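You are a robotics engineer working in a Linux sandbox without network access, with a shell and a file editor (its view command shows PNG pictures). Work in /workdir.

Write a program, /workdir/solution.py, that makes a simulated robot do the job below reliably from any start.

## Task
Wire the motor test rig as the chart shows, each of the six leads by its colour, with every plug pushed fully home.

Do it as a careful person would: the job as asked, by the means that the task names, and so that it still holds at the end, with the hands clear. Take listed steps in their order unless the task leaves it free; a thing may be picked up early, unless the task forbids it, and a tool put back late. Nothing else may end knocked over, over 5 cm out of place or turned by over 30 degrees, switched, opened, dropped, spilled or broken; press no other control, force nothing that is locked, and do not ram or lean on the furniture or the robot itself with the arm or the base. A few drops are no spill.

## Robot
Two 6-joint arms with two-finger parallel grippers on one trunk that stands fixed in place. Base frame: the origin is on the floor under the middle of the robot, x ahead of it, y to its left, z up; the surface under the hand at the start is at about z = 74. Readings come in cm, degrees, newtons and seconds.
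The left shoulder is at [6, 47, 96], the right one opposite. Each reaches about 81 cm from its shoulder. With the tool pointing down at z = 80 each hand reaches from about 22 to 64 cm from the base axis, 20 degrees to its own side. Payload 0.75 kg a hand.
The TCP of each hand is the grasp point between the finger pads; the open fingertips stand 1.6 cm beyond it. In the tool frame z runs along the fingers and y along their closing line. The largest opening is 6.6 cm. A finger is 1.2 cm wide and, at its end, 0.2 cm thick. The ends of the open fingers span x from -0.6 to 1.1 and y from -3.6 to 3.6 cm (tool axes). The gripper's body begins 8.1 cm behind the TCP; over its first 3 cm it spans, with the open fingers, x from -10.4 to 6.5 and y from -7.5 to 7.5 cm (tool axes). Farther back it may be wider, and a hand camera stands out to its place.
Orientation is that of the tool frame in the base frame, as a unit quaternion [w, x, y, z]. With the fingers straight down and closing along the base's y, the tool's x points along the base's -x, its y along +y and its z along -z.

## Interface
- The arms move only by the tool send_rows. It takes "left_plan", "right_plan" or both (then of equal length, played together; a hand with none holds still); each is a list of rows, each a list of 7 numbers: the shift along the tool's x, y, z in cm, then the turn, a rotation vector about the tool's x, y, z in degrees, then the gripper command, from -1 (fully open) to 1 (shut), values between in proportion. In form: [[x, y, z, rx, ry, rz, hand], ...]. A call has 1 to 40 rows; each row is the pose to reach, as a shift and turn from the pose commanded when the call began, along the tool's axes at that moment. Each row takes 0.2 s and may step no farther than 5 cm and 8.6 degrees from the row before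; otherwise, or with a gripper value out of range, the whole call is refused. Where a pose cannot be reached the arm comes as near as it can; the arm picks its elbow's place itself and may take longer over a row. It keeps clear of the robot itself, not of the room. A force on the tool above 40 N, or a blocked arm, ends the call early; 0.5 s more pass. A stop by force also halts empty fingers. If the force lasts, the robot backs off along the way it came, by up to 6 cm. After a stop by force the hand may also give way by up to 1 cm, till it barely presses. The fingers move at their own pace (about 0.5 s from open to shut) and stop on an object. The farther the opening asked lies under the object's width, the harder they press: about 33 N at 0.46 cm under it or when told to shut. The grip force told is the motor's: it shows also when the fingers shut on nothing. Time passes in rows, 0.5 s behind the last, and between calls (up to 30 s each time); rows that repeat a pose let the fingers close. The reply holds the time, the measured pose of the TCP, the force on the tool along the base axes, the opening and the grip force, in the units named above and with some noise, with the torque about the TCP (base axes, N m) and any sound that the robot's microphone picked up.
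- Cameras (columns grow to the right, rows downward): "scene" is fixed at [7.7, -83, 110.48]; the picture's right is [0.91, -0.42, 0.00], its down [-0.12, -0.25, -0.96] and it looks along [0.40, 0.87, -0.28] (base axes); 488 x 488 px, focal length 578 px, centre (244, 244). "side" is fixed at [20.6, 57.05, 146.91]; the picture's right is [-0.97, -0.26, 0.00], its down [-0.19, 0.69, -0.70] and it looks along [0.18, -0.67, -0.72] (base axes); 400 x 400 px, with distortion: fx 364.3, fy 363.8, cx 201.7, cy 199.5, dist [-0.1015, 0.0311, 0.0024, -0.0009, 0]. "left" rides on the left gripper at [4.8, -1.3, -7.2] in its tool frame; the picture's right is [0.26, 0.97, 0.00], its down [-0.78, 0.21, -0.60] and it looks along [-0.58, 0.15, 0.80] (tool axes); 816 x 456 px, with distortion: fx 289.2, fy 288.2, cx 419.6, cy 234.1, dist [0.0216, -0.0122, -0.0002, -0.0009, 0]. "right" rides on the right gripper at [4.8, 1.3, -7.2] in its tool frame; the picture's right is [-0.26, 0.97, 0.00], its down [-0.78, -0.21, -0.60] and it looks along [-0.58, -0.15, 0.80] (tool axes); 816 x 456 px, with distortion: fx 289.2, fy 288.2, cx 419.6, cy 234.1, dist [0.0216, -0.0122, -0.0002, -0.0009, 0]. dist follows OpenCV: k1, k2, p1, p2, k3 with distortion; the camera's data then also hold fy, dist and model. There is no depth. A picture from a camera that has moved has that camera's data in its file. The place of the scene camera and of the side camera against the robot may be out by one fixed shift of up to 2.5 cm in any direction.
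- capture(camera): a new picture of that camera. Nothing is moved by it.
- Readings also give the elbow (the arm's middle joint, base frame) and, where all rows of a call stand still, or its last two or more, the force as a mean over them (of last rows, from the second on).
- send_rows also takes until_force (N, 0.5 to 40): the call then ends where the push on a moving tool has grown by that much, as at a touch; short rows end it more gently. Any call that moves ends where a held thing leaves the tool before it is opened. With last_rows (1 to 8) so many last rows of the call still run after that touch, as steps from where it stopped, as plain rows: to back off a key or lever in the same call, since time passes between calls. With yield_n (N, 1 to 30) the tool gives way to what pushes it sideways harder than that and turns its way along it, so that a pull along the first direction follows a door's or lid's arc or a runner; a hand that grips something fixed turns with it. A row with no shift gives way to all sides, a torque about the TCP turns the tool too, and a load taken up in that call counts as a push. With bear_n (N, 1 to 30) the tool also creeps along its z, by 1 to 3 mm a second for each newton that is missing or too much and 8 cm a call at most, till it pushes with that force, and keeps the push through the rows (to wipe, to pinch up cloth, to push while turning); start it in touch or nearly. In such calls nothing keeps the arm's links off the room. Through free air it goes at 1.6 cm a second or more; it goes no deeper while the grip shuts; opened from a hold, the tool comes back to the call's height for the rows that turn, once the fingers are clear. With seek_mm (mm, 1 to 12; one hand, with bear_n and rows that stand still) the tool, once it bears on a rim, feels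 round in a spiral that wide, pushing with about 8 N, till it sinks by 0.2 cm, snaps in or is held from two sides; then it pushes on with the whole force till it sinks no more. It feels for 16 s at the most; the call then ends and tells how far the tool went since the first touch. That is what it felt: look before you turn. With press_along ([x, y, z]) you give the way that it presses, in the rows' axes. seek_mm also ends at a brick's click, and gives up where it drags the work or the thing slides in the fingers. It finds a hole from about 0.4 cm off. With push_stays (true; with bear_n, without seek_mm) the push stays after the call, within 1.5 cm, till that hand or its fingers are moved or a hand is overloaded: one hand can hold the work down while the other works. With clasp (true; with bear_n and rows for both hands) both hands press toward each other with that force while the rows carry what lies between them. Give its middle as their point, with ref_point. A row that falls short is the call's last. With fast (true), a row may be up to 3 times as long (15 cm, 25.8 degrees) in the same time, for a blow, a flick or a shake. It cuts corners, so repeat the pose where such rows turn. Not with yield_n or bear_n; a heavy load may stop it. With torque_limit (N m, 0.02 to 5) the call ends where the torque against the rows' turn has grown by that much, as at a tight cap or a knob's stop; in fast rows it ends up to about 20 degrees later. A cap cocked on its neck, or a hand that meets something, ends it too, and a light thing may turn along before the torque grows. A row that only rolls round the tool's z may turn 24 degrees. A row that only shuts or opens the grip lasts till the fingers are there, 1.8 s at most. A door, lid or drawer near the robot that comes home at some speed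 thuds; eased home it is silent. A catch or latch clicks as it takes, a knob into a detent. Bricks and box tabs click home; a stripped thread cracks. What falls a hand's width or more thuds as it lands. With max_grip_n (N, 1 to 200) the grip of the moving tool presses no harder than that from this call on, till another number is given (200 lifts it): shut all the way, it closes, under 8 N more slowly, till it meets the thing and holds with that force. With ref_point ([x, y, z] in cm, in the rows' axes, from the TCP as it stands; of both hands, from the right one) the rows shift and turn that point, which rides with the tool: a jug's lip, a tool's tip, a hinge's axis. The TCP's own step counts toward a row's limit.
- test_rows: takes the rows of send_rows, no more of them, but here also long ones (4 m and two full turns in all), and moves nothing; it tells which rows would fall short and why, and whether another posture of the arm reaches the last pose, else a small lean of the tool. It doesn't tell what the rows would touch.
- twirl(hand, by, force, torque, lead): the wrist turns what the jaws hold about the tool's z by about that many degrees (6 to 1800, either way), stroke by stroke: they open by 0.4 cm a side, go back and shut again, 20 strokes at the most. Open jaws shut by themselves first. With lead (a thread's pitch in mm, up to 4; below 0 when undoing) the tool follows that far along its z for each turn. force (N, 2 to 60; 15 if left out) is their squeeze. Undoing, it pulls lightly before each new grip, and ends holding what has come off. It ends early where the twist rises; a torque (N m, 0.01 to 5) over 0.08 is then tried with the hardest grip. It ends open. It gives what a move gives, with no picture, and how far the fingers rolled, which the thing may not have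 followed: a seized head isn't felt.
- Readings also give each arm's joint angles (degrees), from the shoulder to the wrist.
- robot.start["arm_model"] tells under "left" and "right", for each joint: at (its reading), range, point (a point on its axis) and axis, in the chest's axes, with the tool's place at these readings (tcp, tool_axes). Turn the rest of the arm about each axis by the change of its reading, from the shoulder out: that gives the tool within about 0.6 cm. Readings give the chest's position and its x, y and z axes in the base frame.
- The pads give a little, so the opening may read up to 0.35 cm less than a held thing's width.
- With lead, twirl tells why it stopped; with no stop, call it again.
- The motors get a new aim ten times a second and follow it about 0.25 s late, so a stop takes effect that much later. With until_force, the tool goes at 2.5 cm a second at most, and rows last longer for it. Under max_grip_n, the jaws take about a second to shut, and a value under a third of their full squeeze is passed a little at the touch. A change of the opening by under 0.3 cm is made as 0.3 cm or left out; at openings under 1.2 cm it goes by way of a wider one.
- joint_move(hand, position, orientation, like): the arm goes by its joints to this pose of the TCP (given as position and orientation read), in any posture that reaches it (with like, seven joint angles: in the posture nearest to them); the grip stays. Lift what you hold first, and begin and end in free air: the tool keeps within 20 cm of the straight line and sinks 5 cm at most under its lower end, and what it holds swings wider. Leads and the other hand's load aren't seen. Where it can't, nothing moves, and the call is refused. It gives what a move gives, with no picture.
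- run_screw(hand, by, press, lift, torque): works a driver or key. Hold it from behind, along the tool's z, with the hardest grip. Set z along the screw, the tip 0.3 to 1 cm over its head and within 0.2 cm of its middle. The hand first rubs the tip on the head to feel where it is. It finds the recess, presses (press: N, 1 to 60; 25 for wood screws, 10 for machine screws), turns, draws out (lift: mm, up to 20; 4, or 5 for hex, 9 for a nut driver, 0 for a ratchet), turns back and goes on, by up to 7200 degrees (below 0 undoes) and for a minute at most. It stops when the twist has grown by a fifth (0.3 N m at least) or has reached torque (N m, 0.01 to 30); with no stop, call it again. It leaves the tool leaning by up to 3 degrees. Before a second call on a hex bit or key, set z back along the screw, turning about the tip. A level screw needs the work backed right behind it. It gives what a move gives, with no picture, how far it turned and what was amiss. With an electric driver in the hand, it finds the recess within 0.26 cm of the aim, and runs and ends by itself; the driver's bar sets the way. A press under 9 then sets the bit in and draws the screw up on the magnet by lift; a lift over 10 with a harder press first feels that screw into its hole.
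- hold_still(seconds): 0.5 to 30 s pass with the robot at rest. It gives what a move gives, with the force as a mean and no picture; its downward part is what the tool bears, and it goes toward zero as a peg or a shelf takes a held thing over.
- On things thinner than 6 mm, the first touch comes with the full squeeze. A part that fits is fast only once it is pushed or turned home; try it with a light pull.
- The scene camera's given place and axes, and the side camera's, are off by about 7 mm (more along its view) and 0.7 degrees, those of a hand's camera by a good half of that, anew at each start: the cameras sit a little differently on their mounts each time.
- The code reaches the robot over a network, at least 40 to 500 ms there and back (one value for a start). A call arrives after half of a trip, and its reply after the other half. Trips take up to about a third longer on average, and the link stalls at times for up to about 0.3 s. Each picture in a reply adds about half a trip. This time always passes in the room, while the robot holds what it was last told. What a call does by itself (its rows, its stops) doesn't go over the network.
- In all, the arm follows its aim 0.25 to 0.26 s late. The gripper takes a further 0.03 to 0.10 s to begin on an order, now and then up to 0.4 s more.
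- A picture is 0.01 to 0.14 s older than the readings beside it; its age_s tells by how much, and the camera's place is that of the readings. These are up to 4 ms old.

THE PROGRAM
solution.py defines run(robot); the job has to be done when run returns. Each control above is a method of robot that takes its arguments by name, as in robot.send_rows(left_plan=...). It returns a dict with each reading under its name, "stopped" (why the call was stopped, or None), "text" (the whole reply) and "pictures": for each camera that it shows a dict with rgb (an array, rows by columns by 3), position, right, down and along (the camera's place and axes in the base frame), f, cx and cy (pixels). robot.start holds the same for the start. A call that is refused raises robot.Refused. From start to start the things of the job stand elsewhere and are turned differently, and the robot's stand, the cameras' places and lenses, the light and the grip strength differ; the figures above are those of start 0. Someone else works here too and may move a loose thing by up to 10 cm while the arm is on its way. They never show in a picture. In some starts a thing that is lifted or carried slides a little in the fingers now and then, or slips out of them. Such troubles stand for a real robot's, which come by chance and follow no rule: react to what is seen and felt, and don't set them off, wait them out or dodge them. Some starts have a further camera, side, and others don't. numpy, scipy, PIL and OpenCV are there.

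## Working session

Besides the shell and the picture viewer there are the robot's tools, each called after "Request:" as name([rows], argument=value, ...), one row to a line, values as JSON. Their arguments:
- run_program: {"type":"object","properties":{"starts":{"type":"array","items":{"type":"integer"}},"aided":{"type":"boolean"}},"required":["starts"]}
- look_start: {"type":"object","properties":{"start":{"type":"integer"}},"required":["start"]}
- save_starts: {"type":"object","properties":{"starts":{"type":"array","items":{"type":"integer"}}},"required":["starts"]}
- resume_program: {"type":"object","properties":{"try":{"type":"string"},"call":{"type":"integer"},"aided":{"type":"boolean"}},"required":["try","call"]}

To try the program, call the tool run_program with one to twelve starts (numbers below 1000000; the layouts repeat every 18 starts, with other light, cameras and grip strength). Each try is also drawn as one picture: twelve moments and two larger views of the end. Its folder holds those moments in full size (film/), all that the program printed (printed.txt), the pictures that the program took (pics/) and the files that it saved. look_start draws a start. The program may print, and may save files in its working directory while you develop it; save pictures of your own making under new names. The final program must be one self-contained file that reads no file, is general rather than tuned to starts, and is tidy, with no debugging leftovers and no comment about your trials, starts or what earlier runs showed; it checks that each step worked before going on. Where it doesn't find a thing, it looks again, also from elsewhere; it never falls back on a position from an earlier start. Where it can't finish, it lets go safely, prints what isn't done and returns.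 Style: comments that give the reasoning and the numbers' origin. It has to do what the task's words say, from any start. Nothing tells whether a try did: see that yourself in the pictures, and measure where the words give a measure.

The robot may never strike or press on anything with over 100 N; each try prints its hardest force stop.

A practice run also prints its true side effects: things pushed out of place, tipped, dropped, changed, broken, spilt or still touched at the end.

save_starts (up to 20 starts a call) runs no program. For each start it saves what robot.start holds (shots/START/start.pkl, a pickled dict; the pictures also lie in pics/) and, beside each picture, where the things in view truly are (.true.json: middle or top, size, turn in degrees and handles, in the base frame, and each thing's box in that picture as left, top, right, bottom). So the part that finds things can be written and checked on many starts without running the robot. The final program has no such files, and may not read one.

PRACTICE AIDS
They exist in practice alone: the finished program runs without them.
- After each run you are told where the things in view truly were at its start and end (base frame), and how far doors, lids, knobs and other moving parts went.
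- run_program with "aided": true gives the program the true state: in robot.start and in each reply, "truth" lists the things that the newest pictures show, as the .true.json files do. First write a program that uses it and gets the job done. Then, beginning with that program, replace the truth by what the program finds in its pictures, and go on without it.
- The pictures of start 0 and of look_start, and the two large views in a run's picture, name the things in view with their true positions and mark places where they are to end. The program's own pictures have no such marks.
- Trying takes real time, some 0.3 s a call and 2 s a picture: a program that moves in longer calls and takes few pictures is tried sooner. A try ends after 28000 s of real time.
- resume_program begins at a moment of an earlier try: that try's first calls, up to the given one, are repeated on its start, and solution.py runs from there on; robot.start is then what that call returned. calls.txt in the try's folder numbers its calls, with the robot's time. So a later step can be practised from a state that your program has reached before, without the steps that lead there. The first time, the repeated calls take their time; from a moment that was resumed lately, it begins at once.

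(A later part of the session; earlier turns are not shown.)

```bash
cd /workdir/dev; cat src/30_vision.py src/40_hand.py src/45_models.py src/55_survey.py
```

```text
# ------------------------------------------------------------------ fitting solid models to pictures

class Solid:
    """A convex part: the hull of some points, grown by a radius.

    look says how its outline shows: EDGE as any change of colour, LINE as a thin light line, a colour
    direction as a step up along it towards the inside, and None if the part merely hides others.
    """

    def __init__(self, points, radius=0.0, look=EDGE, weight=1.0):
        self.points, self.radius, self.look, self.weight = np.array(points, float), radius, look, weight
        self.planes = None
        if np.linalg.matrix_rank(self.points - self.points[0], tol=1e-6) == 3:
            self.planes = np.unique(ConvexHull(self.points).equations.round(6), axis=0) - [0, 0, 0, radius]

    def outline(self, eye, step):
        """Points of the silhouette as seen from eye, with their outward normals."""
        rays = self.points - eye
        ahead = unit(unit(rays).mean(0))
        side = unit(np.cross(ahead, [0.31, 0.53, 0.79]))
        flat = rays @ np.c_[side, np.cross(ahead, side)] / np.maximum(rays @ ahead, 1e-3)[:, None]
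        order = cv2.convexHull((flat * 1e3).astype(np.float32), returnPoints=False)[:, 0]
        a, b = self.points[order], self.points[np.roll(order, -1)]
        normals = unit(np.cross(b - eye, a - eye))
        length = np.degrees(norm(np.cross(unit(a - eye), unit(b - eye)), axis=1))
        count = np.ceil(length / step - 0.25).astype(int).clip(0)
        which = np.repeat(np.arange(len(a)), count)
        share = (np.arange(len(which)) - np.repeat(np.cumsum(count) - count, count) + 0.5) / count[which]
        return a[which] + share[:, None] * (b - a)[which] + self.radius * normals[which], normals[which]

    def holds(self, points, margin=0.0):
        return (points @ self.planes[:, :3].T + self.planes[:, 3] < margin).all(1)

    def hides(self, eye, points, margin=0.0):
        """Which of the points lie behind or inside this part, grown by the margin."""
        if self.planes is None:
            return np.zeros(len(points), bool)
        outside = self.planes[:, :3] @ eye + self.planes[:, 3] - margin
        rate = (points - eye) @ self.planes[:, :3].T
        cross = -outside / np.where(np.abs(rate) < 1e-9, 1e-9, rate)
        enter = np.where(rate < 0, cross, 0).max(1)
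        return (enter < np.where(rate >= 0, cross, np.inf).min(1)) & (enter < 1)


def box(x, y, z, radius=0.0, **how):
    """A box with rounded edges, from its extent along each axis."""
    spans = [{low + radius, high - radius} if high > low else {low} for low, high in (x, y, z)]
    return Solid(list(itertools.product(*spans)), radius, **how)


def rod(axis, spans, centre=(0, 0, 0), **how):
    """A cylinder, cone or disc along an axis, from (place along it, radius) pairs."""
    angle = np.linspace(0, 2 * np.pi, 16, endpoint=False)
    rings = [np.c_[np.full(16, at), radius * np.cos(angle), radius * np.sin(angle)] for at, radius in spans]
    return Solid(np.roll(np.vstack(rings), axis, axis=1) + centre, **how)


class View:
    """A hand camera's picture, freed of distortion, with the joint angles and opening that go with it."""

    def __init__(self, picture, arm, joints, gap):
        self.arm, self.joints, self.gap = arm, joints, gap
        self.spots, self.matches = None, {}
        self.focal = np.array([picture["f"], picture.get("fy", picture["f"])], float)
        self.centre = np.array([picture["cx"], picture["cy"]], float)
        self.rgb = np.ascontiguousarray(picture["rgb"][..., :3])
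        self.size = self.rgb.shape[1::-1]
        lens = np.array([[self.focal[0], 0, self.centre[0]], [0, self.focal[1], self.centre[1]], [0, 0, 1]])
        maps = cv2.initUndistortRectifyMap(lens, np.array(picture.get("dist", np.zeros(5)), float), None, lens,
                                           self.size, cv2.CV_32FC1)
        self.rgb = cv2.remap(self.rgb, *maps, cv2.INTER_CUBIC, borderMode=cv2.BORDER_REPLICATE)
        self.refresh()

    def refresh(self):
        """Works out the camera's pose under the arm's present calibration."""
        self.tool = self.arm.forward(self.joints + self.arm.offsets)
        self.camera = self.tool @ self.arm.mount

    def pixels(self, local):
        return local[:, :2] / np.maximum(local[:, 2:], 1e-3) * self.focal + self.centre

    def project(self, points):
        return self.pixels(apply(inv(self.camera), points))

    def rays(self, pixels):
        return np.c_[(pixels - self.centre) / self.focal, np.ones(len(pixels))] @ self.camera[:3, :3].T

    def on_level(self, pixels, height):
        rays = self.rays(pixels)
        return self.camera[:3, 3] + rays * (height - self.camera[2, 3]) / np.minimum(rays[:, 2:], -1e-3)

    def colours(self, pixels):
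        grid = (pixels if pixels.ndim == 3 else pixels[None]).astype(np.float32)
        out = cv2.remap(self.rgb, grid, None, cv2.INTER_LINEAR, borderMode=cv2.BORDER_REPLICATE)
        return out.reshape(*pixels.shape[:-1], 3).astype(np.float32)

    def inside(self, pixels, border=4):
        return ((pixels > border) & (pixels < np.array(self.size) - 1 - border)).all(-1)

    def shows(self, points, margin=0.15):
        """Which points of the room are in the picture and not behind the fingers."""
        seen = self.inside(self.project(points))
        local, eye = apply(inv(self.tool), points), self.arm.mount[:3, 3]
        for side in (1, -1):
            mirror, shift = np.array([1, side, 1]), np.array([0, self.gap / 2, 0])
            for part in FINGER:
                seen &= ~part.hides(eye * mirror - shift, local * mirror - shift, margin)
        return seen


def edge_offsets(view, pixels, normals, looks, reach):
    """For each outline point, how many pixels outward the picture has its edge, and that edge's contrast."""
    steps = np.arange(-reach - 1.5, reach + 1.6, 0.5)
    line = pixels[:, None] + steps[:, None] * normals[:, None]
    along = normals[:, None, ::-1] * [1, -1]
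    profile = sum(view.colours(line + k * along) for k in (-1, 0, 1)) / 3
    profile = gaussian_filter1d(profile, 1.0 + reach / 8, axis=1)
    slope = profile[:, :-4] - profile[:, 4:]
    grey = profile.mean(2)
    response = np.einsum("nsc,nc->ns", slope, looks[:, :3])
    response += looks[:, 3:4] * norm(slope, axis=2) / np.sqrt(3)
    response += looks[:, 4:5] * (2 * grey[:, 2:-2] - grey[:, :-4] - grey[:, 4:]) * 2
    before, here, after, steps = response[:, :-2], response[:, 1:-1], response[:, 2:], steps[3:-3]
    # Of the peaks, a near and fairly strong one beats a far and somewhat stronger one.
    merit = np.where((here >= before) & (here > after), np.sqrt(here.clip(0)), 0) * np.exp(-0.7 * (steps / reach) ** 2)
    best = np.arange(len(pixels)), merit.argmax(1)
    bend = np.minimum(before[best] + after[best] - 2 * here[best], -1e-6)
    return steps[best[1]] + 0.25 * (before[best] - after[best]) / bend, np.where(merit[best] > 0, here[best], 0)


def visible_outline(view, solids, frame, step=0.6, fingers=True):
    """The outline points of a model that the view can see: points and normals in the model's frame, and their parts."""
    eye = apply(inv(frame), view.camera[:3, 3])
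    shown = [k for k, solid in enumerate(solids) if solid.look is not None]
    pieces = [solids[k].outline(eye, step) for k in shown]
    points, normals = (np.vstack([piece[k] for piece in pieces]) for k in (0, 1))
    owner = np.repeat(shown, [len(piece[0]) for piece in pieces])
    # Tested a little outside the outline and in front of it, so that the surface a part sits on does not hide it.
    probe = points + 0.05 * normals + 0.12 * unit(eye - points)
    keep = view.shows(apply(frame, points)) if fingers else view.inside(view.project(apply(frame, points)))
    for k, solid in enumerate(solids):
        keep &= (owner == k) | ~solid.hides(eye, probe)
    return points[keep], normals[keep], owner[keep]


def edge_rows(view, solids, frame, reach, **how):
    """Compares a model's outline with a picture.

    Gives for each outline point how its pixel moves with a nudge of the model, how far off the
    picture's edge is, how much it should count and which part it belongs to.
    """
    points, normals, owner = visible_outline(view, solids, frame, **how)
    if not len(points):
        return np.zeros((0, 6)), np.zeros(0), np.zeros(0), owner
    to_camera = inv(view.camera) @ frame
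    local, across = apply(to_camera, points), normals @ to_camera[:2, :3].T
    looks = np.array([solid.look or (0,) * 5 for solid in solids], float)[owner]
    offset, contrast = edge_offsets(view, view.pixels(local), unit(across), looks, reach)
    scale = view.focal[0] / (local[:, 2] * norm(across, axis=1))
    motion = scale[:, None] * np.c_[normals, np.radians(np.cross(points, normals))]
    # Steps of under 4 grey levels are grain; from 15 on an edge counts in full.
    weight = ((contrast - 4) / 11).clip(0, 1) * np.array([solid.weight for solid in solids])[owner]
    return motion, offset, weight, owner


class Fit(NamedTuple):
    frame: np.ndarray
    share: float        # the share of the visible outline that lies on an edge of the picture
    count: int          # the number of visible outline points
    spread: np.ndarray  # what is left of the uncertainty, as a standard deviation of each of the six nudges


def fit_model(views, solids, frame, sigma, reaches=(6, 4, 3, 2, 2), prior=None, **how):
    """Moves a model until its outline lies on the edges of the pictures.

    solids is a list of parts, or a function that gives one for a view. sigma says how far the pose may
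    stray from the prior along and about each of its own axes.
    """
    prior = frame if prior is None else prior
    stiffness = np.diag(1 / np.square(sigma))
    for reach in reaches:
        rows = [edge_rows(view, solids(view) if callable(solids) else solids, frame, reach, **how) for view in views]
        motion, offset, weight = (np.concatenate([row[k] for row in rows]) for k in range(3))
        step, back, left = np.zeros(6), between(frame, prior), offset
        for _ in range(4):
            # Neighbouring points share their errors, so each is trusted to no better than a pixel.
            robust = weight / (1 + (left / (0.3 * reach)) ** 2) ** 2 / max(1, 0.3 * reach) ** 2
            normal = motion.T @ (robust[:, None] * motion) + stiffness
            step = np.linalg.solve(normal, motion.T @ (robust * offset) + stiffness @ back)
            left = offset - motion @ step
        frame = nudged(frame, step)
    share = float(np.sum((weight > 0.15) * np.exp(-0.5 * left ** 2)) / max(len(left), 1))
    return Fit(frame, share, len(left), np.sqrt(np.diag(inv(normal))))
# ------------------------------------------------------------------ the hand and its calibration

# The finger on the +y side in the tool's frame, with the jaws shut (measured from the hand camera's pictures).
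# These hulls cover it generously and tell what it hides: the wedge, the round knuckle and the root.
FINGER = [
    Solid([(-0.14, 0, 1.66), (0.87, 0, 1.68), (-0.14, 0.2, 1.66), (0.85, 0.2, 1.68), (-2.96, 0.78, -6),
           (2.0, 0.6, -4.2), (2.06, 2.9, -4.5), (-2.4, 3.2, -6)], look=None),
    rod(1, [(0.62, 1.15), (3.5, 1.15)], (1.75, 0, -4.95), look=None),
    box((-3.0, 2.0), (0.78, 3.9), (-8.0, -5.6), look=None),
]
# The three straight edges that always stand out against the background: front, tip and back.
FINGER_EDGES = np.array([[(-0.22, 0.016, 1.41), (-2.31, 0.597, -4.25)],
                         [(-0.09, -0.008, 1.65), (0.81, 0.003, 1.675)],
                         [(0.854, 0.245, 1.57), (1.344, 1.32, -0.89)]])


def finger_edges(view):
    shift = [0, view.gap / 2, 0]
    return [Solid((edge + shift) * [1, side, 1]) for edge in FINGER_EDGES for side in (1, -1)]


def calibrate_mount(arm, views):
    """Finds where the camera sits on the tool from the fingers' edges; tells whether they were found."""
    for view in views:
        view.camera = arm.given_mount
    # The stated error of a hand camera is about 4 mm and 0.4 degrees, up to 40 pixels at the fingers.
    starts = [pose([x, y, 0]) for x in (-0.4, 0, 0.4) for y in (-0.5, 0, 0.5)]
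    fits = [fit_model(views, finger_edges, start, [0.5, 0.5, 0.5, 0.6, 0.6, 0.6], (16, 10, 6, 3, 2),
                      prior=np.eye(4), fingers=False, step=1.0) for start in starts]
    best = max(fits, key=lambda fit: fit.share)
    arm.mount = arm.seen_mount = inv(best.frame) @ arm.given_mount
    for view in views:
        view.refresh()
    return best.share > 0.6


def keypoints(view):
    """Directions (in the camera's axes) and descriptors of the distinct spots outside the fingers."""
    if view.spots is None:
        grey = cv2.cvtColor(view.rgb, cv2.COLOR_RGB2GRAY)
        grey = (255 * (grey / 255) ** 0.7).astype(np.uint8)
        found, described = cv2.SIFT_create(1500, contrastThreshold=0.025).detectAndCompute(grey, None)
        # SIFT doubles the picture first, which shifts its results by a quarter pixel.
        pixels = np.array([spot.pt for spot in found]).reshape(-1, 2) - 0.25
        described = np.zeros((0, 128), np.float32) if described is None else described
        free = view.shows(view.camera[:3, 3] + 30 * view.rays(pixels), 0.25)
        view.spots = ((pixels[free] - view.centre) / view.focal,
                      np.sqrt(described[free] / (described[free].sum(1, keepdims=True) + 1e-9)))
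    return view.spots


def matched_spots(first, second):
    """The spots that two pictures share, checked for being consistent with some camera motion."""
    if second not in first.matches:
        (here, looks), (there, others) = keypoints(first), keypoints(second)
        first.matches[second] = np.zeros((0, 4))
        if min(len(here), len(there)) >= 15:
            likeness = looks @ others.T
            top = np.argsort(-likeness, axis=1)[:, :2]
            nearest, runner_up = (2 - 2 * np.take_along_axis(likeness, top, 1)).T
            mutual = likeness.argmax(0)[top[:, 0]] == np.arange(len(here))
            pairs = np.c_[here, there[top[:, 0]]][mutual & (nearest < 0.75 ** 2 * runner_up)]
            if len(pairs) >= 15:
                _, good = cv2.findEssentialMat(pairs[:, :2], pairs[:, 2:], np.eye(3), cv2.RANSAC, 0.999,
                                               1 / first.focal[0])
                if good is not None and good.sum() >= 12:
                    first.matches[second] = pairs[good[:, 0] > 0]
    return first.matches[second]


def calibrate_joints(arms, views):
    """Finds the joint offsets under which the rays to matched spots meet; gives the median miss in pixels."""
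    pairs = [(i, j, matched_spots(views[i], views[j])) for i, j in itertools.combinations(range(len(views)), 2)
             if 3 < norm(views[i].camera[:3, 3] - views[j].camera[:3, 3]) < 32]
    pairs = [(i, j, spots[::len(spots) // 60 + 1]) for i, j, spots in pairs if len(spots)]
    if len(pairs) < len(views):
        return np.inf
    first, second = (np.concatenate([np.full(len(pair[2]), pair[k]) for pair in pairs]) for k in (0, 1))
    spots = np.vstack([pair[2] for pair in pairs])
    here, there = np.c_[spots[:, :2], np.ones(len(spots))], np.c_[spots[:, 2:], np.ones(len(spots))]
    # The wrist's offsets reach several degrees; the mount is known from the fingers to about 0.4 mm and 0.2 degrees.
    sigma = np.tile([1.5, 1.5, 1.5, 5, 5, 5, 0.02, 0.02, 0.03, 0.1, 0.1, 0.1], len(arms))

    def misses(values):
        for arm, own in zip(arms, (values * sigma).reshape(-1, 12)):
            arm.offsets, arm.mount = own[:6], pose(own[6:9], rot(own[9:])) @ arm.seen_mount
        for view in views:
            view.refresh()
        cameras = np.array([view.camera for view in views])
        axes_a, axes_b = cameras[first, :3, :3], cameras[second, :3, :3]
        ray_a, ray_b = np.einsum("nij,nj->ni", axes_a, here), np.einsum("nij,nj->ni", axes_b, there)
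        base = cameras[second, :3, 3] - cameras[first, :3, 3]
        plane_a, plane_b = np.cross(base, ray_a), np.cross(base, ray_b)
        slopes = np.c_[np.einsum("ni,nij->nj", plane_a, axes_b[:, :, :2]),
                       np.einsum("ni,nij->nj", plane_b, axes_a[:, :, :2])]
        return views[0].focal[0] * (plane_a * ray_b).sum(1) / norm(slopes, axis=1)

    values = np.concatenate([np.r_[arm.offsets, np.zeros(6)] for arm in arms]) / sigma
    for tolerance in (30, 20, 10, 6, 4, 2, 1, 1, 0.6, 0.6, 0.6):
        miss = misses(values)
        slope = np.array([(misses(values + 1e-3 * step) - miss) / 1e-3 for step in np.eye(len(values))]).T
        # Each spot enters many pairs, so a single match is trusted to only four times the tolerance.
        weight = 1 / (1 + (miss / tolerance) ** 2) ** 2 / (4 * tolerance) ** 2
        values = values - np.linalg.solve(slope.T @ (weight[:, None] * slope) + np.eye(len(values)),
                                          slope.T @ (weight * miss) + values)
    return float(np.median(np.abs(misses(values))))
# ------------------------------------------------------------------ the things of the job
# All sizes were measured by fitting these shapes to calibrated pictures.

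BODY = 2.6      # length of a plug's body; a plug's frame lies in the body's front face, with x towards the tip
RELIEF = 1.0    # length of the strain relief behind the body
SOCKET_HEIGHT = 3.9


class Lead(NamedTuple):
    name: str
    look: tuple     # how its colour stands out
    contrast: float  # how far, as the logarithm of a ratio of colours; about two thirds of what is usual
    body: tuple     # half the width and half the height of a plug's body
    tip: tuple      # length and radius of a pin, or length, half width and half height of a tongue
    port: float     # its socket on the driver, to the left of the driver's middle
    device: str     # the unit that it goes to

    def solids(self):
        (wide, high), (length, *section) = self.body, self.tip
        # The metal tips mirror their surroundings, so their edges count for less.
        if len(section) == 1:
            tip = rod(0, [(-0.1, section[0]), (length - 0.05, section[0])], weight=0.5)
        else:
            tip = box((-0.1, length), (-section[0], section[0]), (-section[1], section[1]), 0.02)
        return [box((0.02 - BODY, -0.01), (-wide, wide), (-high, high), 0.21, look=self.look), tip,
                rod(0, [(0.05 - BODY, 0.42), (-BODY - RELIEF, 0.27)], look=self.look),
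                rod(0, [(0.05 - BODY - RELIEF, 0.2), (-BODY - RELIEF - 1, 0.2)], look=None)]


# The chart: each colour, its socket on the driver and the unit at its other end.
LEADS = [
    Lead("red", (0.6, -0.3, -0.3, 0, 0), 0.6, (0.84, 0.59), (0.8, 0.59, 0.25), 9.0, "X motor"),
    Lead("green", (-0.7, 1.0, -0.3, 0, 0), 0.25, (0.84, 0.59), (0.8, 0.59, 0.25), 5.4, "Y motor"),
    Lead("blue", (-0.6, -0.1, 0.7, 0, 0), 0.35, (0.84, 0.59), (0.8, 0.59, 0.25), 1.8, "Z motor"),
    Lead("yellow", (0.3, 0.3, -0.6, 0, 0), 0.7, (0.64, 0.64), (1.4, 0.17), -1.8, "probe"),
    Lead("white", LIGHT, 0.3, (0.84, 0.59), (0.9, 0.6, 0.225), -5.4, "jog unit"),
    Lead("black", DARK, 0.55, (0.64, 0.64), (0.9, 0.26), -9.0, "supply"),
]


def casing(depth, half_width, height, radius):
    """A unit's box and the tab by which it is screwed down; the frame lies at the foot of its front, x inward."""
    return [box((0, depth), (-half_width, half_width), (0, height), radius), box((-1.6, 0.1), (-1.2, 1.2), (0, 0.17))]


def mouth(y, *size, x=0.0, look=LINE):
    """A socket's rim: round, with one size, or oblong, with two."""
    if len(size) == 1:
        return rod(0, [(x, size[0])], (0, y, SOCKET_HEIGHT), look=look)
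    return box((x, x), (y - size[0], y + size[0]), (SOCKET_HEIGHT - size[1], SOCKET_HEIGHT + size[1]), look=look)


MOTOR = casing(5.5, 2.73, 2.54, 0.15) + [
    box((-0.045, 1.35), (-1.2, 1.2), (2.54, 5.05), 0.08, look=LIGHT), mouth(0, 0.685, 0.322, x=-0.045, look=DARK),
    box((1.85, 5.34), (-2.05, 2.05), (2.54, 7.38), 0.2)]
UNITS = {
    "Y motor": MOTOR, "X motor": MOTOR, "Z motor": MOTOR,
    "driver": casing(8.9, 11.42, 7.3, 0.15) + [mouth(y, 0.7, 0.34) for y in (9.0, 5.4, 1.8)]
    + [mouth(-1.8, 0.25), mouth(-5.4, 0.7, 0.32), mouth(-9.0, 0.354)],
    "probe": casing(5.0, 2.46, 6.85, 0.25) + [mouth(0, 0.26), rod(2, [(7.68, 1.69), (8.27, 1.69)], (2.55, 0, 0))],
    "jog unit": casing(8.0, 3.49, 6.93, 0.24) + [mouth(0, 0.7, 0.32), rod(2, [(6.93, 2.74), (7.19, 2.74)], (4.06, 0, 0)),
                                                 rod(2, [(7.19, 2.07), (8.69, 2.07)], (4.06, 0, 0))],
    "supply": casing(9.8, 3.92, 6.87, 0.2) + [mouth(0, 0.35)],
}
# Where each unit stands along the row, to the left of the driver's middle.
ROW = {"Y motor": 33.5, "X motor": 25.5, "Z motor": 17.5, "driver": 0, "probe": -17, "jog unit": -25.5, "supply": -35.5}
# ------------------------------------------------------------------ the first look round

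def tool_pose(position, heading=0.0, pitch=0.0, roll=0.0):
    """The tool with its fingers down, closing across the heading, and swung forward by the pitch."""
    return pose(position, rot([0, 0, heading]) @ rot([roll, 0, 0]) @ rot([0, -pitch, 0]) @ np.diag([-1.0, 1, -1]))


def parked(arm):
    return tool_pose([30, 40 * arm.side, 100], 0, -10)


# Place, heading, pitch, roll and opening of the left hand, mirrored for the right one. They stay well
# above the leads and short of the rig, and bend every joint both ways so that its offset shows.
SURVEY = [
    (35, 38, 90, 0, -15, 0, 1.3), (36, 30, 88, -30, 0, 0, 3.6), (41, 38, 85, 10, 15, 0, 6.6),
    (34, 30, 94, 20, 5, 8, 6.6), (41, 26, 84, 15, 30, -8, 6.6), (33, 18, 93, 0, -15, 0, 6.6),
    (40, 16, 88, -30, 20, 10, 6.6), (41, 10, 84, 20, 35, 0, 6.6), (34, 6, 92, -10, 0, -10, 6.6),
    (40, 2, 84, 5, 38, 0, 6.6), (37, -2, 87, -25, 25, 0, 6.6),
]


def look_round(arm, shift):
    views = []
    for x, y, z, heading, pitch, roll, gap in SURVEY:
        arm.move(pose(shift) @ tool_pose([x, y * arm.side, z], heading * arm.side, pitch, roll * arm.side), gap=gap, rest=2)
        views.append(arm.look())
    arm.move(parked(arm))
    return views
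```

```bash
cd /workdir/dev; cat src/60_find.py src/70_plan.py
```

```text
# ------------------------------------------------------------------ finding the rig and the plugs

CELL = 0.2    # the side of a cell in maps of the table
STRIDE = 0.5  # the step in which a cable is followed


def map_points(low, high, height):
    """The points of a level map between two corners, indexed by x and y."""
    x, y = (np.arange(a, b, CELL) for a, b in zip(low, high))
    return np.stack(np.meshgrid(x, y, [height], indexing="ij"), -1)[:, :, 0]


def shades(view, points, blocked=None):
    """A picture laid on a map, as the logarithm of each colour over the table's, and how much each cell counts."""
    flat = points.reshape(-1, 3)
    rays = flat - view.camera[:3, 3]
    seen = (unit(rays)[:, 2] < -0.3) & (norm(rays, axis=1) < 50) & view.inside(view.project(flat))
    seen[seen] = view.shows(flat[seen])
    seen = seen.reshape(points.shape[:2]) & (True if blocked is None else ~blocked)
    colours = view.colours(view.project(flat).reshape(*seen.shape, 2))
    if seen.sum() < 400:
        return 0 * colours, 0.0 * seen
    colours[~seen] = table = np.median(colours[seen], axis=0)
    if blocked is not None:
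        # With the rig left out, most of any 7 cm square is bare table, which evens out the shadows.
        table = cv2.medianBlur(colours.astype(np.uint8), 35)
    steepness = (-rays[:, 2] / norm(rays, axis=1) ** 2).reshape(seen.shape)
    return np.log((colours + 8) / (table + 8.0)), seen * steepness ** 2


def turned_template(shape, reach, heading):
    """Samples a function of a thing's own x and y on map cells, with the thing turned to the heading."""
    x, y = np.meshgrid(*[np.arange(-int(r / CELL), int(r / CELL) + 1) * CELL for r in reach], indexing="ij")
    cosine, sine = np.cos(np.radians(heading)), np.sin(np.radians(heading))
    kernel = shape(cosine * x + sine * y, cosine * y - sine * x)
    return (kernel / np.abs(kernel[kernel > 0]).sum()).astype(np.float32)


def rig_template(x, y):
    """Positive just inside the units' fronts and negative on the table before and between them."""
    inside = sum(np.abs(y - place) < UNITS[name][0].points[:, 1].max() for name, place in ROW.items()) * (x > 0)
    band = (np.abs(x) < 2) & (y > -43) & (y < 40)
    return band * (inside - inside[band].mean())


def find_rig(views):
    """The frame of each unit, from where the row stands dark against the table; None if it is not seen."""
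    points = map_points((38, -75), (72, 65), TABLE)
    laid = [shades(view, points) for view in views]
    dark = sum(weight * (-shade.min(2) / 0.5).clip(0, 1) for shade, weight in laid) / (sum(w for _, w in laid) + 1e-9)
    headings = np.arange(-12, 12.1, 0.75)
    scores = np.array([cv2.filter2D(dark.astype(np.float32), -1, turned_template(rig_template, (12, 44), heading),
                                    borderType=cv2.BORDER_CONSTANT) for heading in headings])
    turn, *cell = np.unravel_index(scores.argmax(), scores.shape)
    if scores.max() < 0.3:
        return None
    row = flat_pose(points[tuple(cell)], headings[turn])
    whole = [Solid(part.points + [0, place, 0], part.radius, part.look) for name, place in ROW.items()
             for part in UNITS[name]]
    fit = fit_model(views[::2], whole, row, [1, 1, 0.5, 0.5, 0.5, 2], (10, 6, 4, 3), step=1.5)
    return {name: fit.frame @ pose([0, place, 0]) for name, place in ROW.items()} if fit.share > 0.3 else None


def placed(solids, frame):
    """The same parts in the frame's parent, where they only hide things."""
    return [Solid(apply(frame, part.points), part.radius, None) for part in solids]


def likeness(shade, lead):
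    """From 0 to 1: whether the colours that are strong in the lead stand above those that are weak in it."""
    look = np.array(lead.look[:3])
    strong = shade[..., look > 0].min(-1) if (look > 0).any() else 0
    weak = shade[..., look < 0].max(-1) if (look < 0).any() else 0
    lead_over = (strong - weak).astype(np.float32)
    # Measured against the strongest spot within a centimetre, which keeps a thing apart from its own shadow.
    peak = np.maximum(cv2.dilate(cv2.blur(lead_over, (2, 2)), np.ones((11, 11))), lead.contrast)
    return ((lead_over / peak - 0.5) / 0.3).clip(0, 1)


class TableMap:
    """Where each lead's colour lies on the table in front of the rig, as some pictures show it."""

    def __init__(self, views, row, hiders):
        self.views, self.level = views, row[2, 3]
        sides = [view.camera[1, 3] for view in views]
        self.points = map_points((row[0, 3] - 34, min(sides) - 24), (row[0, 3] + 4, max(sides) + 24), self.level + 0.7)
        flat, total, self.weight = self.points.reshape(-1, 3), 0, 1e-12
        for view in views:
            eye = view.camera[:3, 3]
            ground = eye + (flat - eye) * (eye[2] - self.level) / (eye[2] - flat[:, 2:])
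            depth, along = apply(inv(row), ground)[:, :2].T
            # The table's free part ends 33 cm before the row and 50 cm to either side of the driver.
            blocked = (depth > -0.3) | (depth < -33) | (np.abs(along) > 50)
            near = ~blocked & (depth > -7)
            for part in hiders:
                blocked[near] |= part.hides(eye, ground[near], 0.3)
            shade, weight = shades(view, self.points, blocked.reshape(self.points.shape[:2]))
            # Contact shadows pass for the black lead; only what is darker still counts as being in the way.
            darkest = ((-shade.max(2) - 0.65) / 0.25).clip(0, 1)
            total = total + weight * np.array([likeness(shade, lead) for lead in LEADS] + [darkest])
            self.weight = self.weight + weight
        *colours, darkest = (total / self.weight).astype(np.float32)
        self.colour = dict(zip(LEADS, colours))
        self.solid = {lead: np.minimum(darkest, colour) if lead.look == DARK else colour
                      for lead, colour in self.colour.items()}

    def at(self, layer, points):
        cells = (points[..., :2] - self.points[0, 0, :2]) / CELL
        return map_coordinates(layer, np.moveaxis(cells, -1, 0), order=1)

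    def covered(self, frame, x, y, leads=LEADS, unseen=0.0):
        """How many square cm of a rectangle in a level frame the leads cover."""
        points = apply(frame, map_points((x[0], y[0]), (x[1] + 1e-6, y[1] + 1e-6), 0))
        taken = np.max([self.at(self.solid[lead], points) for lead in leads], axis=0)
        return np.where(self.at(self.weight, points) > 1e-9, taken, unseen).sum() * CELL ** 2

    def trace(self, lead, plug):
        """Follows the cable back from a plug; gives level frames along it, STRIDE apart and facing the plug."""
        frames = [flat_pose(apply(plug, [-BODY - RELIEF / 2, 0, 0]), heading_of(plug))]
        probe = np.array([[(-back, side, 0) for back in np.arange(0.3, 1.6, 0.2)] for side in (0, 0.45, -0.45)])
        while len(frames) < 16:
            turned = [frames[-1] @ flat_pose((0, 0, 0), turn) for turn in (0, 4, -4, 8, -8, 13, -13, 19, -19, 26, -26)]
            match = [self.at(self.colour[lead], apply(frame, probe)).mean(1) @ [1, -0.4, -0.4] for frame in turned]
            if max(match) < 0.25:
                break
            frames.append(turned[np.argmax(match)] @ pose([-STRIDE, 0, 0]))
        return frames

    def plugs(self, lead, most=2):
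        """The fits of the loose plugs of a lead, best first."""
        def shape(x, y):
            body = (np.abs(x) < BODY / 2) & (np.abs(y) < lead.body[0])
            tail = (x <= -BODY / 2) & (x > -BODY / 2 - 2) & (np.abs(y) < 0.3)
            rim = (np.abs(x) < BODY / 2 + 0.3) & (np.abs(y) < lead.body[0] + 0.3) | (x < 0) & (np.abs(y) < 0.6)
            around = (x > -BODY / 2 - 2) & (x < BODY / 2 + 1.2) & (np.abs(y) < lead.body[0] + 0.9) & ~rim
            return body * (0.3 + np.abs(y) / lead.body[0]) + 0.6 * tail - 0.4 * around

        headings = np.arange(0, 360, 15)
        scores = np.array([cv2.filter2D(self.colour[lead], -1, turned_template(shape, (3.6, 3.6), heading),
                                        borderType=cv2.BORDER_CONSTANT) for heading in headings])
        found = []
        for _ in range(most + 2):
            turn, *cell = np.unravel_index(scores.argmax(), scores.shape)
            if scores.max() < 0.3:
                break
            middle = self.points[tuple(cell)] - [0, 0, 0.1]
            fit = self.fit_plug(lead, middle, headings[turn])
            if fit.share > 0.52 and all(norm(middle_of(fit.frame) - middle_of(other.frame)) > 1.1 for other in found):
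                found.append(fit)
            if sum(fit.share > 0.68 for fit in found) >= most:
                break
            scores[:, norm(self.points - middle, axis=2) < 1.5] = 0
        return sorted(found, key=lambda fit: -fit.share)[:most]

    def fit_plug(self, lead, middle, heading):
        """Tries a plug pointing either way and lying flat, askew or on its side."""
        views = [view for view in self.views if view.shows(middle + [(0.8, 0, 0), (-0.8, 0, 0)], 0.4).all()]
        views = sorted(views, key=lambda view: norm(view.camera[:3, 3] - middle))
        views = [view for view in views if view.arm is views[0].arm][:3]
        if not views:
            return Fit(np.eye(4), 0.0, 0, np.ones(6))
        reach = 0.4 * views[0].focal[0] / norm(views[0].camera[:3, 3] - middle)
        solids, fits = lead.solids(), []
        for roll in (0, 30, -30, 60, -60, 90) if len(lead.tip) == 3 else (0, 45):
            rest = lead.body[0] * abs(np.sin(np.radians(roll))) + lead.body[1] * np.cos(np.radians(roll))
            for turn in (0, 180):
                start = pose([*middle[:2], self.level + min(rest, 0.9)], rot([0, 0, heading + turn]) @ rot([roll, 0, 0]))
                fits.append(fit_model(views, solids, start @ pose([BODY / 2, 0, 0]), [0.6, 0.6, 0.2, 8, 4, 12],
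                                      (max(reach, 6), max(0.6 * reach, 4), 3, 2, 2)))
            if max(fit.share for fit in fits) > 0.62:
                break
        best = max(fits, key=lambda fit: fit.share * min(1, fit.count / 40))
        return best._replace(frame=uprighted(best.frame, lead))


def roll_of(plug):
    return np.degrees(np.arctan2(plug[2, 1], plug[2, 2]))


def on_its_side(plug, lead):
    return len(lead.tip) == 3 and abs(roll_of(plug)) > 30


def uprighted(plug, lead):
    """Of the frames that show the same shape, the one that is rolled least."""
    period = 180 if len(lead.tip) == 3 else 90
    return plug @ pose(rotation=rot([-period * np.round(roll_of(plug) / period), 0, 0]))


def middle_of(plug):
    return apply(plug, [-BODY / 2, 0, 0])
# ------------------------------------------------------------------ planning

# The gripper's body with the camera, from the robot's description.
PALM = box((-10.4, 7.0), (-7.5, 7.5), (-12, -8.1), look=None)


class Socket(NamedTuple):
    lead: Lead
    unit: str

    def frame(self, units):
        """Where the plug's frame lies once it is home."""
        if self.unit == "driver":
            return units[self.unit] @ pose([0, self.lead.port, SOCKET_HEIGHT])
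        return units[self.unit] @ pose([-0.045 if UNITS[self.unit] is MOTOR else 0, 0, SOCKET_HEIGHT])


SOCKETS = [Socket(lead, name) for lead in LEADS for name in ("driver", lead.device)]


def fingertips(pitch):
    """The tool in a level frame that lies between the pads, at the height of their lowest corner."""
    axes = tool_pose((0, 0, 0), 0, pitch)[:3, :3]
    lowest = min((axes @ [x, 0, 1.67])[2] for x in (-0.14, 0.86))
    return pose([-(axes @ [0.35, 0, 1.2])[0], 0, -lowest], axes)


def hold(pitch, back=1.45):
    """The tool in a plug's frame, with the fingertips 4 mm below its axis and that far behind its front."""
    return pose([-back, 0, -0.4]) @ fingertips(pitch)


def raised(frame, by):
    return pose([0, 0, by]) @ frame


def within_reach(arm, tool):
    """Whether the arm gets there short of being straight, and clear of the wrist's singular posture."""
    joints = arm.inverse(tool)
    return (arm.slack(tool) > 1.8 and joints[4] > 16 and abs(joints[3]) < 110
            and (joints > arm.limits[:, 0] + 12).all() and (joints < arm.limits[:, 1] - 12).all())


def clear_of_rig(tool, row, gap):
    """Whether the hand stays before the units or above them, and short of the chart behind them."""
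    edge = np.linspace(FINGER_EDGES[0, 0], FINGER_EDGES[0, 1], 8)
    finger = np.vstack([edge, FINGER[0].points, FINGER[2].points]) + [0, gap / 2, 0]
    depth, _, height = apply(inv(row) @ tool, np.vstack([PALM.points, finger, finger * [1, -1, 1]])).T
    # The casings are up to 7.4 cm high; set back by a centimetre, knobs and flags reach 10.5 cm.
    return bool(((depth < -0.15) | (height > 7.8) & (depth < 0.9) | (height > 11.5) & (depth < 8.5)).all())


def touches(tool, gap, points, margin):
    local = apply(inv(tool), points)
    mirrored = np.c_[local[:, 0], np.abs(local[:, 1]) - gap / 2, local[:, 2]]
    return PALM.holds(local, margin).any() or any(part.holds(mirrored, margin).any() for part in FINGER)


class Grasp(NamedTuple):
    """A place at which to take a loose plug, by its body or by the cable behind it."""
    lead: Lead
    plug: np.ndarray
    back: float       # how far behind the plug's front
    site: np.ndarray  # the frame of the fingertips there
    opening: float
    risk: float       # how many square cm of other leads lie under or between the fingertips
    covered: bool     # whether another lead lies across it farther forward

    @property
    def by_body(self):
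        return self.back < BODY


class Way(NamedTuple):
    """Takes a plug to a socket, or to a spot on the table if one is given."""
    cost: float
    grasp: Grasp
    arm: Arm
    pitch: float
    socket: Socket
    spot: np.ndarray = None


class Bench:
    """What is known of the rig and the leads, and what can be done with them."""

    def __init__(self, arms, units):
        self.arms, self.units, self.row = arms, units, units["driver"]
        self.table = self.row[2, 3] - 0.05  # the casings' rounded feet make the fit end this much too high
        self.loose, self.plugged, self.map = {}, set(), None
        self.failed, self.chance = [], np.random.default_rng(0)

    def open_sockets(self, lead):
        return [socket for socket in SOCKETS if socket.lead is lead and socket not in self.plugged]

    def plugged_parts(self, but=None):
        return [part for socket in SOCKETS if socket in self.plugged and socket != but
                for part in placed(socket.lead.solids(), socket.frame(self.units))]

    def chart(self, views):
        tabs = [part for name, frame in self.units.items() for part in placed(UNITS[name][1:2], frame)]
        self.map = TableMap(views, raised(self.row, -0.05), tabs + self.plugged_parts())

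    def doubt(self, lead):
        """A random extra cost that grows with the failures, so that the next attempt is a different one."""
        return 3 * self.chance.random() * sum(grasp.lead is lead for grasp in self.failed)

    def grasps(self, lead, plug):
        middle, others = middle_of(plug), [other for other in LEADS if other is not lead]
        # Level whatever the plug's roll, as the jaws square it up, and 2 mm above the table.
        level = flat_pose([*middle[:2], max(self.table + 0.2, middle[2] - 0.6)], heading_of(plug))
        places = [(back, level @ pose([BODY / 2 - back, 0, 0]), lead.body[0], spare)
                  for back in (1.45, 1.0, 2.0) for spare in (0.5, 0.3)]
        # The cable is only 4 mm thick, so for it the fingertips go down on to the table.
        places += [(BODY + RELIEF / 2 + k * STRIDE, raised(frame, self.table - frame[2, 3]), 0.4 if k < 2 else 0.2, 0.45)
                   for k, frame in enumerate(self.map.trace(lead, plug))]
        for back, site, half, spare in places:
            if BODY < back < BODY + RELIEF:
                continue
            # The pads are 1.5 cm long where they meet a plug, and a fingertip is 2 mm thick.
            outer = half + spare + 0.35
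            risk = self.map.covered(site, (-0.9, 0.9), (-outer, outer), others)
            risk += sum(self.map.covered(site, (-0.9, 0.9), sides, [lead])
                        for sides in ((half + 0.5, outer), (-outer, -half - 0.5)))
            risk += 0.3 * sum(abs(grasp.back - back) < 0.3 and norm(grasp.plug[:3, 3] - plug[:3, 3]) < 1
                              for grasp in self.failed)
            covered = min(self.map.covered(level, (BODY / 2 - back, BODY / 2 + lead.tip[0] + 0.4), sides, others)
                          for sides in ((0.9, 1.5), (-1.5, -0.9))) > 0.1
            yield Grasp(lead, plug, back, site, 2 * (half + spare), risk, covered)

    def can_reach(self, arm, tool, gap):
        taken = np.array([apply(socket.frame(self.units), [-back, 0, 0]) for socket in self.plugged
                          for back in (0.7, 2, 3.3)]).reshape(-1, 3)
        return (within_reach(arm, tool) and within_reach(arm, raised(tool, 8)) and clear_of_rig(tool, self.row, gap)
                and not touches(tool, gap, taken, 0.8))

    def givers(self, socket, back=1.45):
        """The (cost, arm, pitch) with which a socket can be entered; a nearly straight arm is hard to aim."""
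        tools = [(arm, pitch, socket.frame(self.units) @ hold(pitch, back)) for arm in self.arms
                 for pitch in range(10, 50, 5)]
        return [(abs(pitch - 30) / 5 + max(0, 8 - arm.slack(tool)), arm, pitch) for arm, pitch, tool in tools
                if within_reach(arm, tool) and clear_of_rig(tool, self.row, 2.7)]

    def direct(self, grasps, socket):
        """The best way for a plug straight to a socket, or None."""
        ways = [Way(cost + 4 * abs(grasp.back - 1.45) + 30 * grasp.risk - 5 * grasp.opening + self.doubt(socket.lead),
                    grasp, arm, pitch, socket)
                for grasp in grasps if grasp.by_body and grasp.risk < 0.12 and not on_its_side(grasp.plug, grasp.lead)
                for cost, arm, pitch in self.givers(socket, grasp.back)
                if self.can_reach(arm, grasp.site @ fingertips(pitch), grasp.opening)]
        return min(ways, key=lambda way: way.cost, default=None)

    def spots(self, plug, socket):
        """Places on the table from which a plug could go straight to the socket, the nearest and barest first."""
        lead, givers = socket.lead, self.givers(socket)
        anchors = [other.frame(self.units)[:3, 3] for other in self.plugged if other.lead is lead]
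        spots = [flat_pose([*apply(self.row, [depth, along, 0])[:2], self.table + lead.body[1]], heading_of(self.row))
                 for depth in np.arange(-6, -20, -1.5) for along in np.arange(-42, 42.1, 1.0)]
        # The cable is 40 cm long and needs some of that for its bends.
        costs = [(norm(spot[:3, 3] - plug[:3, 3]) + 0.25 * norm(spot[:3, 3] - socket.frame(self.units)[:3, 3])
                  + 6 * self.map.covered(spot, (-BODY - 1, 1), (-2, 2), unseen=0.15)
                  + 1.5 * self.map.covered(spot, (-BODY - 3, 2.5), (-3, 3), unseen=0.15) + self.doubt(lead), spot)
                 for spot in spots if all(norm(spot[:3, 3] - anchor) < 31 for anchor in anchors)]
        for cost, spot in sorted(costs, key=lambda pair: pair[0]):
            # The cable may turn the plug and pull it aside a little when it is let go.
            astray = [spot @ flat_pose([0, 1.5 * side, 0], 15 * turn) for side in (1, -1) for turn in (1, -1)]
            if all(any(self.can_reach(arm, frame @ hold(pitch), 2.7) for _, arm, pitch in givers) for frame in astray):
                yield cost, spot

    def staging(self, grasps, socket):
        """The best way for a plug to a spot from which it can go on to the socket, or None."""
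        def demerit(grasp):
            return 40 * grasp.risk + (abs(grasp.back - 1.45) - grasp.opening if grasp.by_body else grasp.back)

        for grasp in sorted(grasps, key=demerit):
            takers = [(arm, pitch) for pitch in ((20, 10, 30, 0, 40) if grasp.by_body else (10, 0, 20, 30, 40))
                      for arm in self.arms if self.can_reach(arm, grasp.site @ fingertips(pitch), grasp.opening)]
            for cost, spot in itertools.islice(self.spots(grasp.plug, socket), 60 if takers else 0):
                for arm, pitch in takers:
                    if self.can_reach(arm, spot @ hold(pitch, grasp.back), grasp.opening):
                        return Way(cost + demerit(grasp), grasp, arm, pitch, socket, spot)
        return None

    def next_way(self, lead):
        """What to do next with a lead: straight into a socket if possible, and with its two plugs going the nearer ways."""
        sockets, plugs = self.open_sockets(lead), self.loose[lead]
        grasps = [list(self.grasps(lead, plug)) for plug in plugs]

        def carry(k, socket):
            pairs = [(plugs[k], socket)] + list(zip(plugs[:k] + plugs[k + 1:], set(sockets) - {socket}))
            return sum(norm(plug[:3, 3] - goal.frame(self.units)[:3, 3]) ** 2 for plug, goal in pairs) / 20

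        pairs = list(itertools.product(range(len(plugs)), sockets))
        for plan in (self.direct, self.staging):
            ways = [way._replace(cost=way.cost + carry(k, socket)) for k, socket in pairs
                    for way in [plan(grasps[k], socket)] if way]
            if ways:
                return min(ways, key=lambda way: way.cost)
        return None
```

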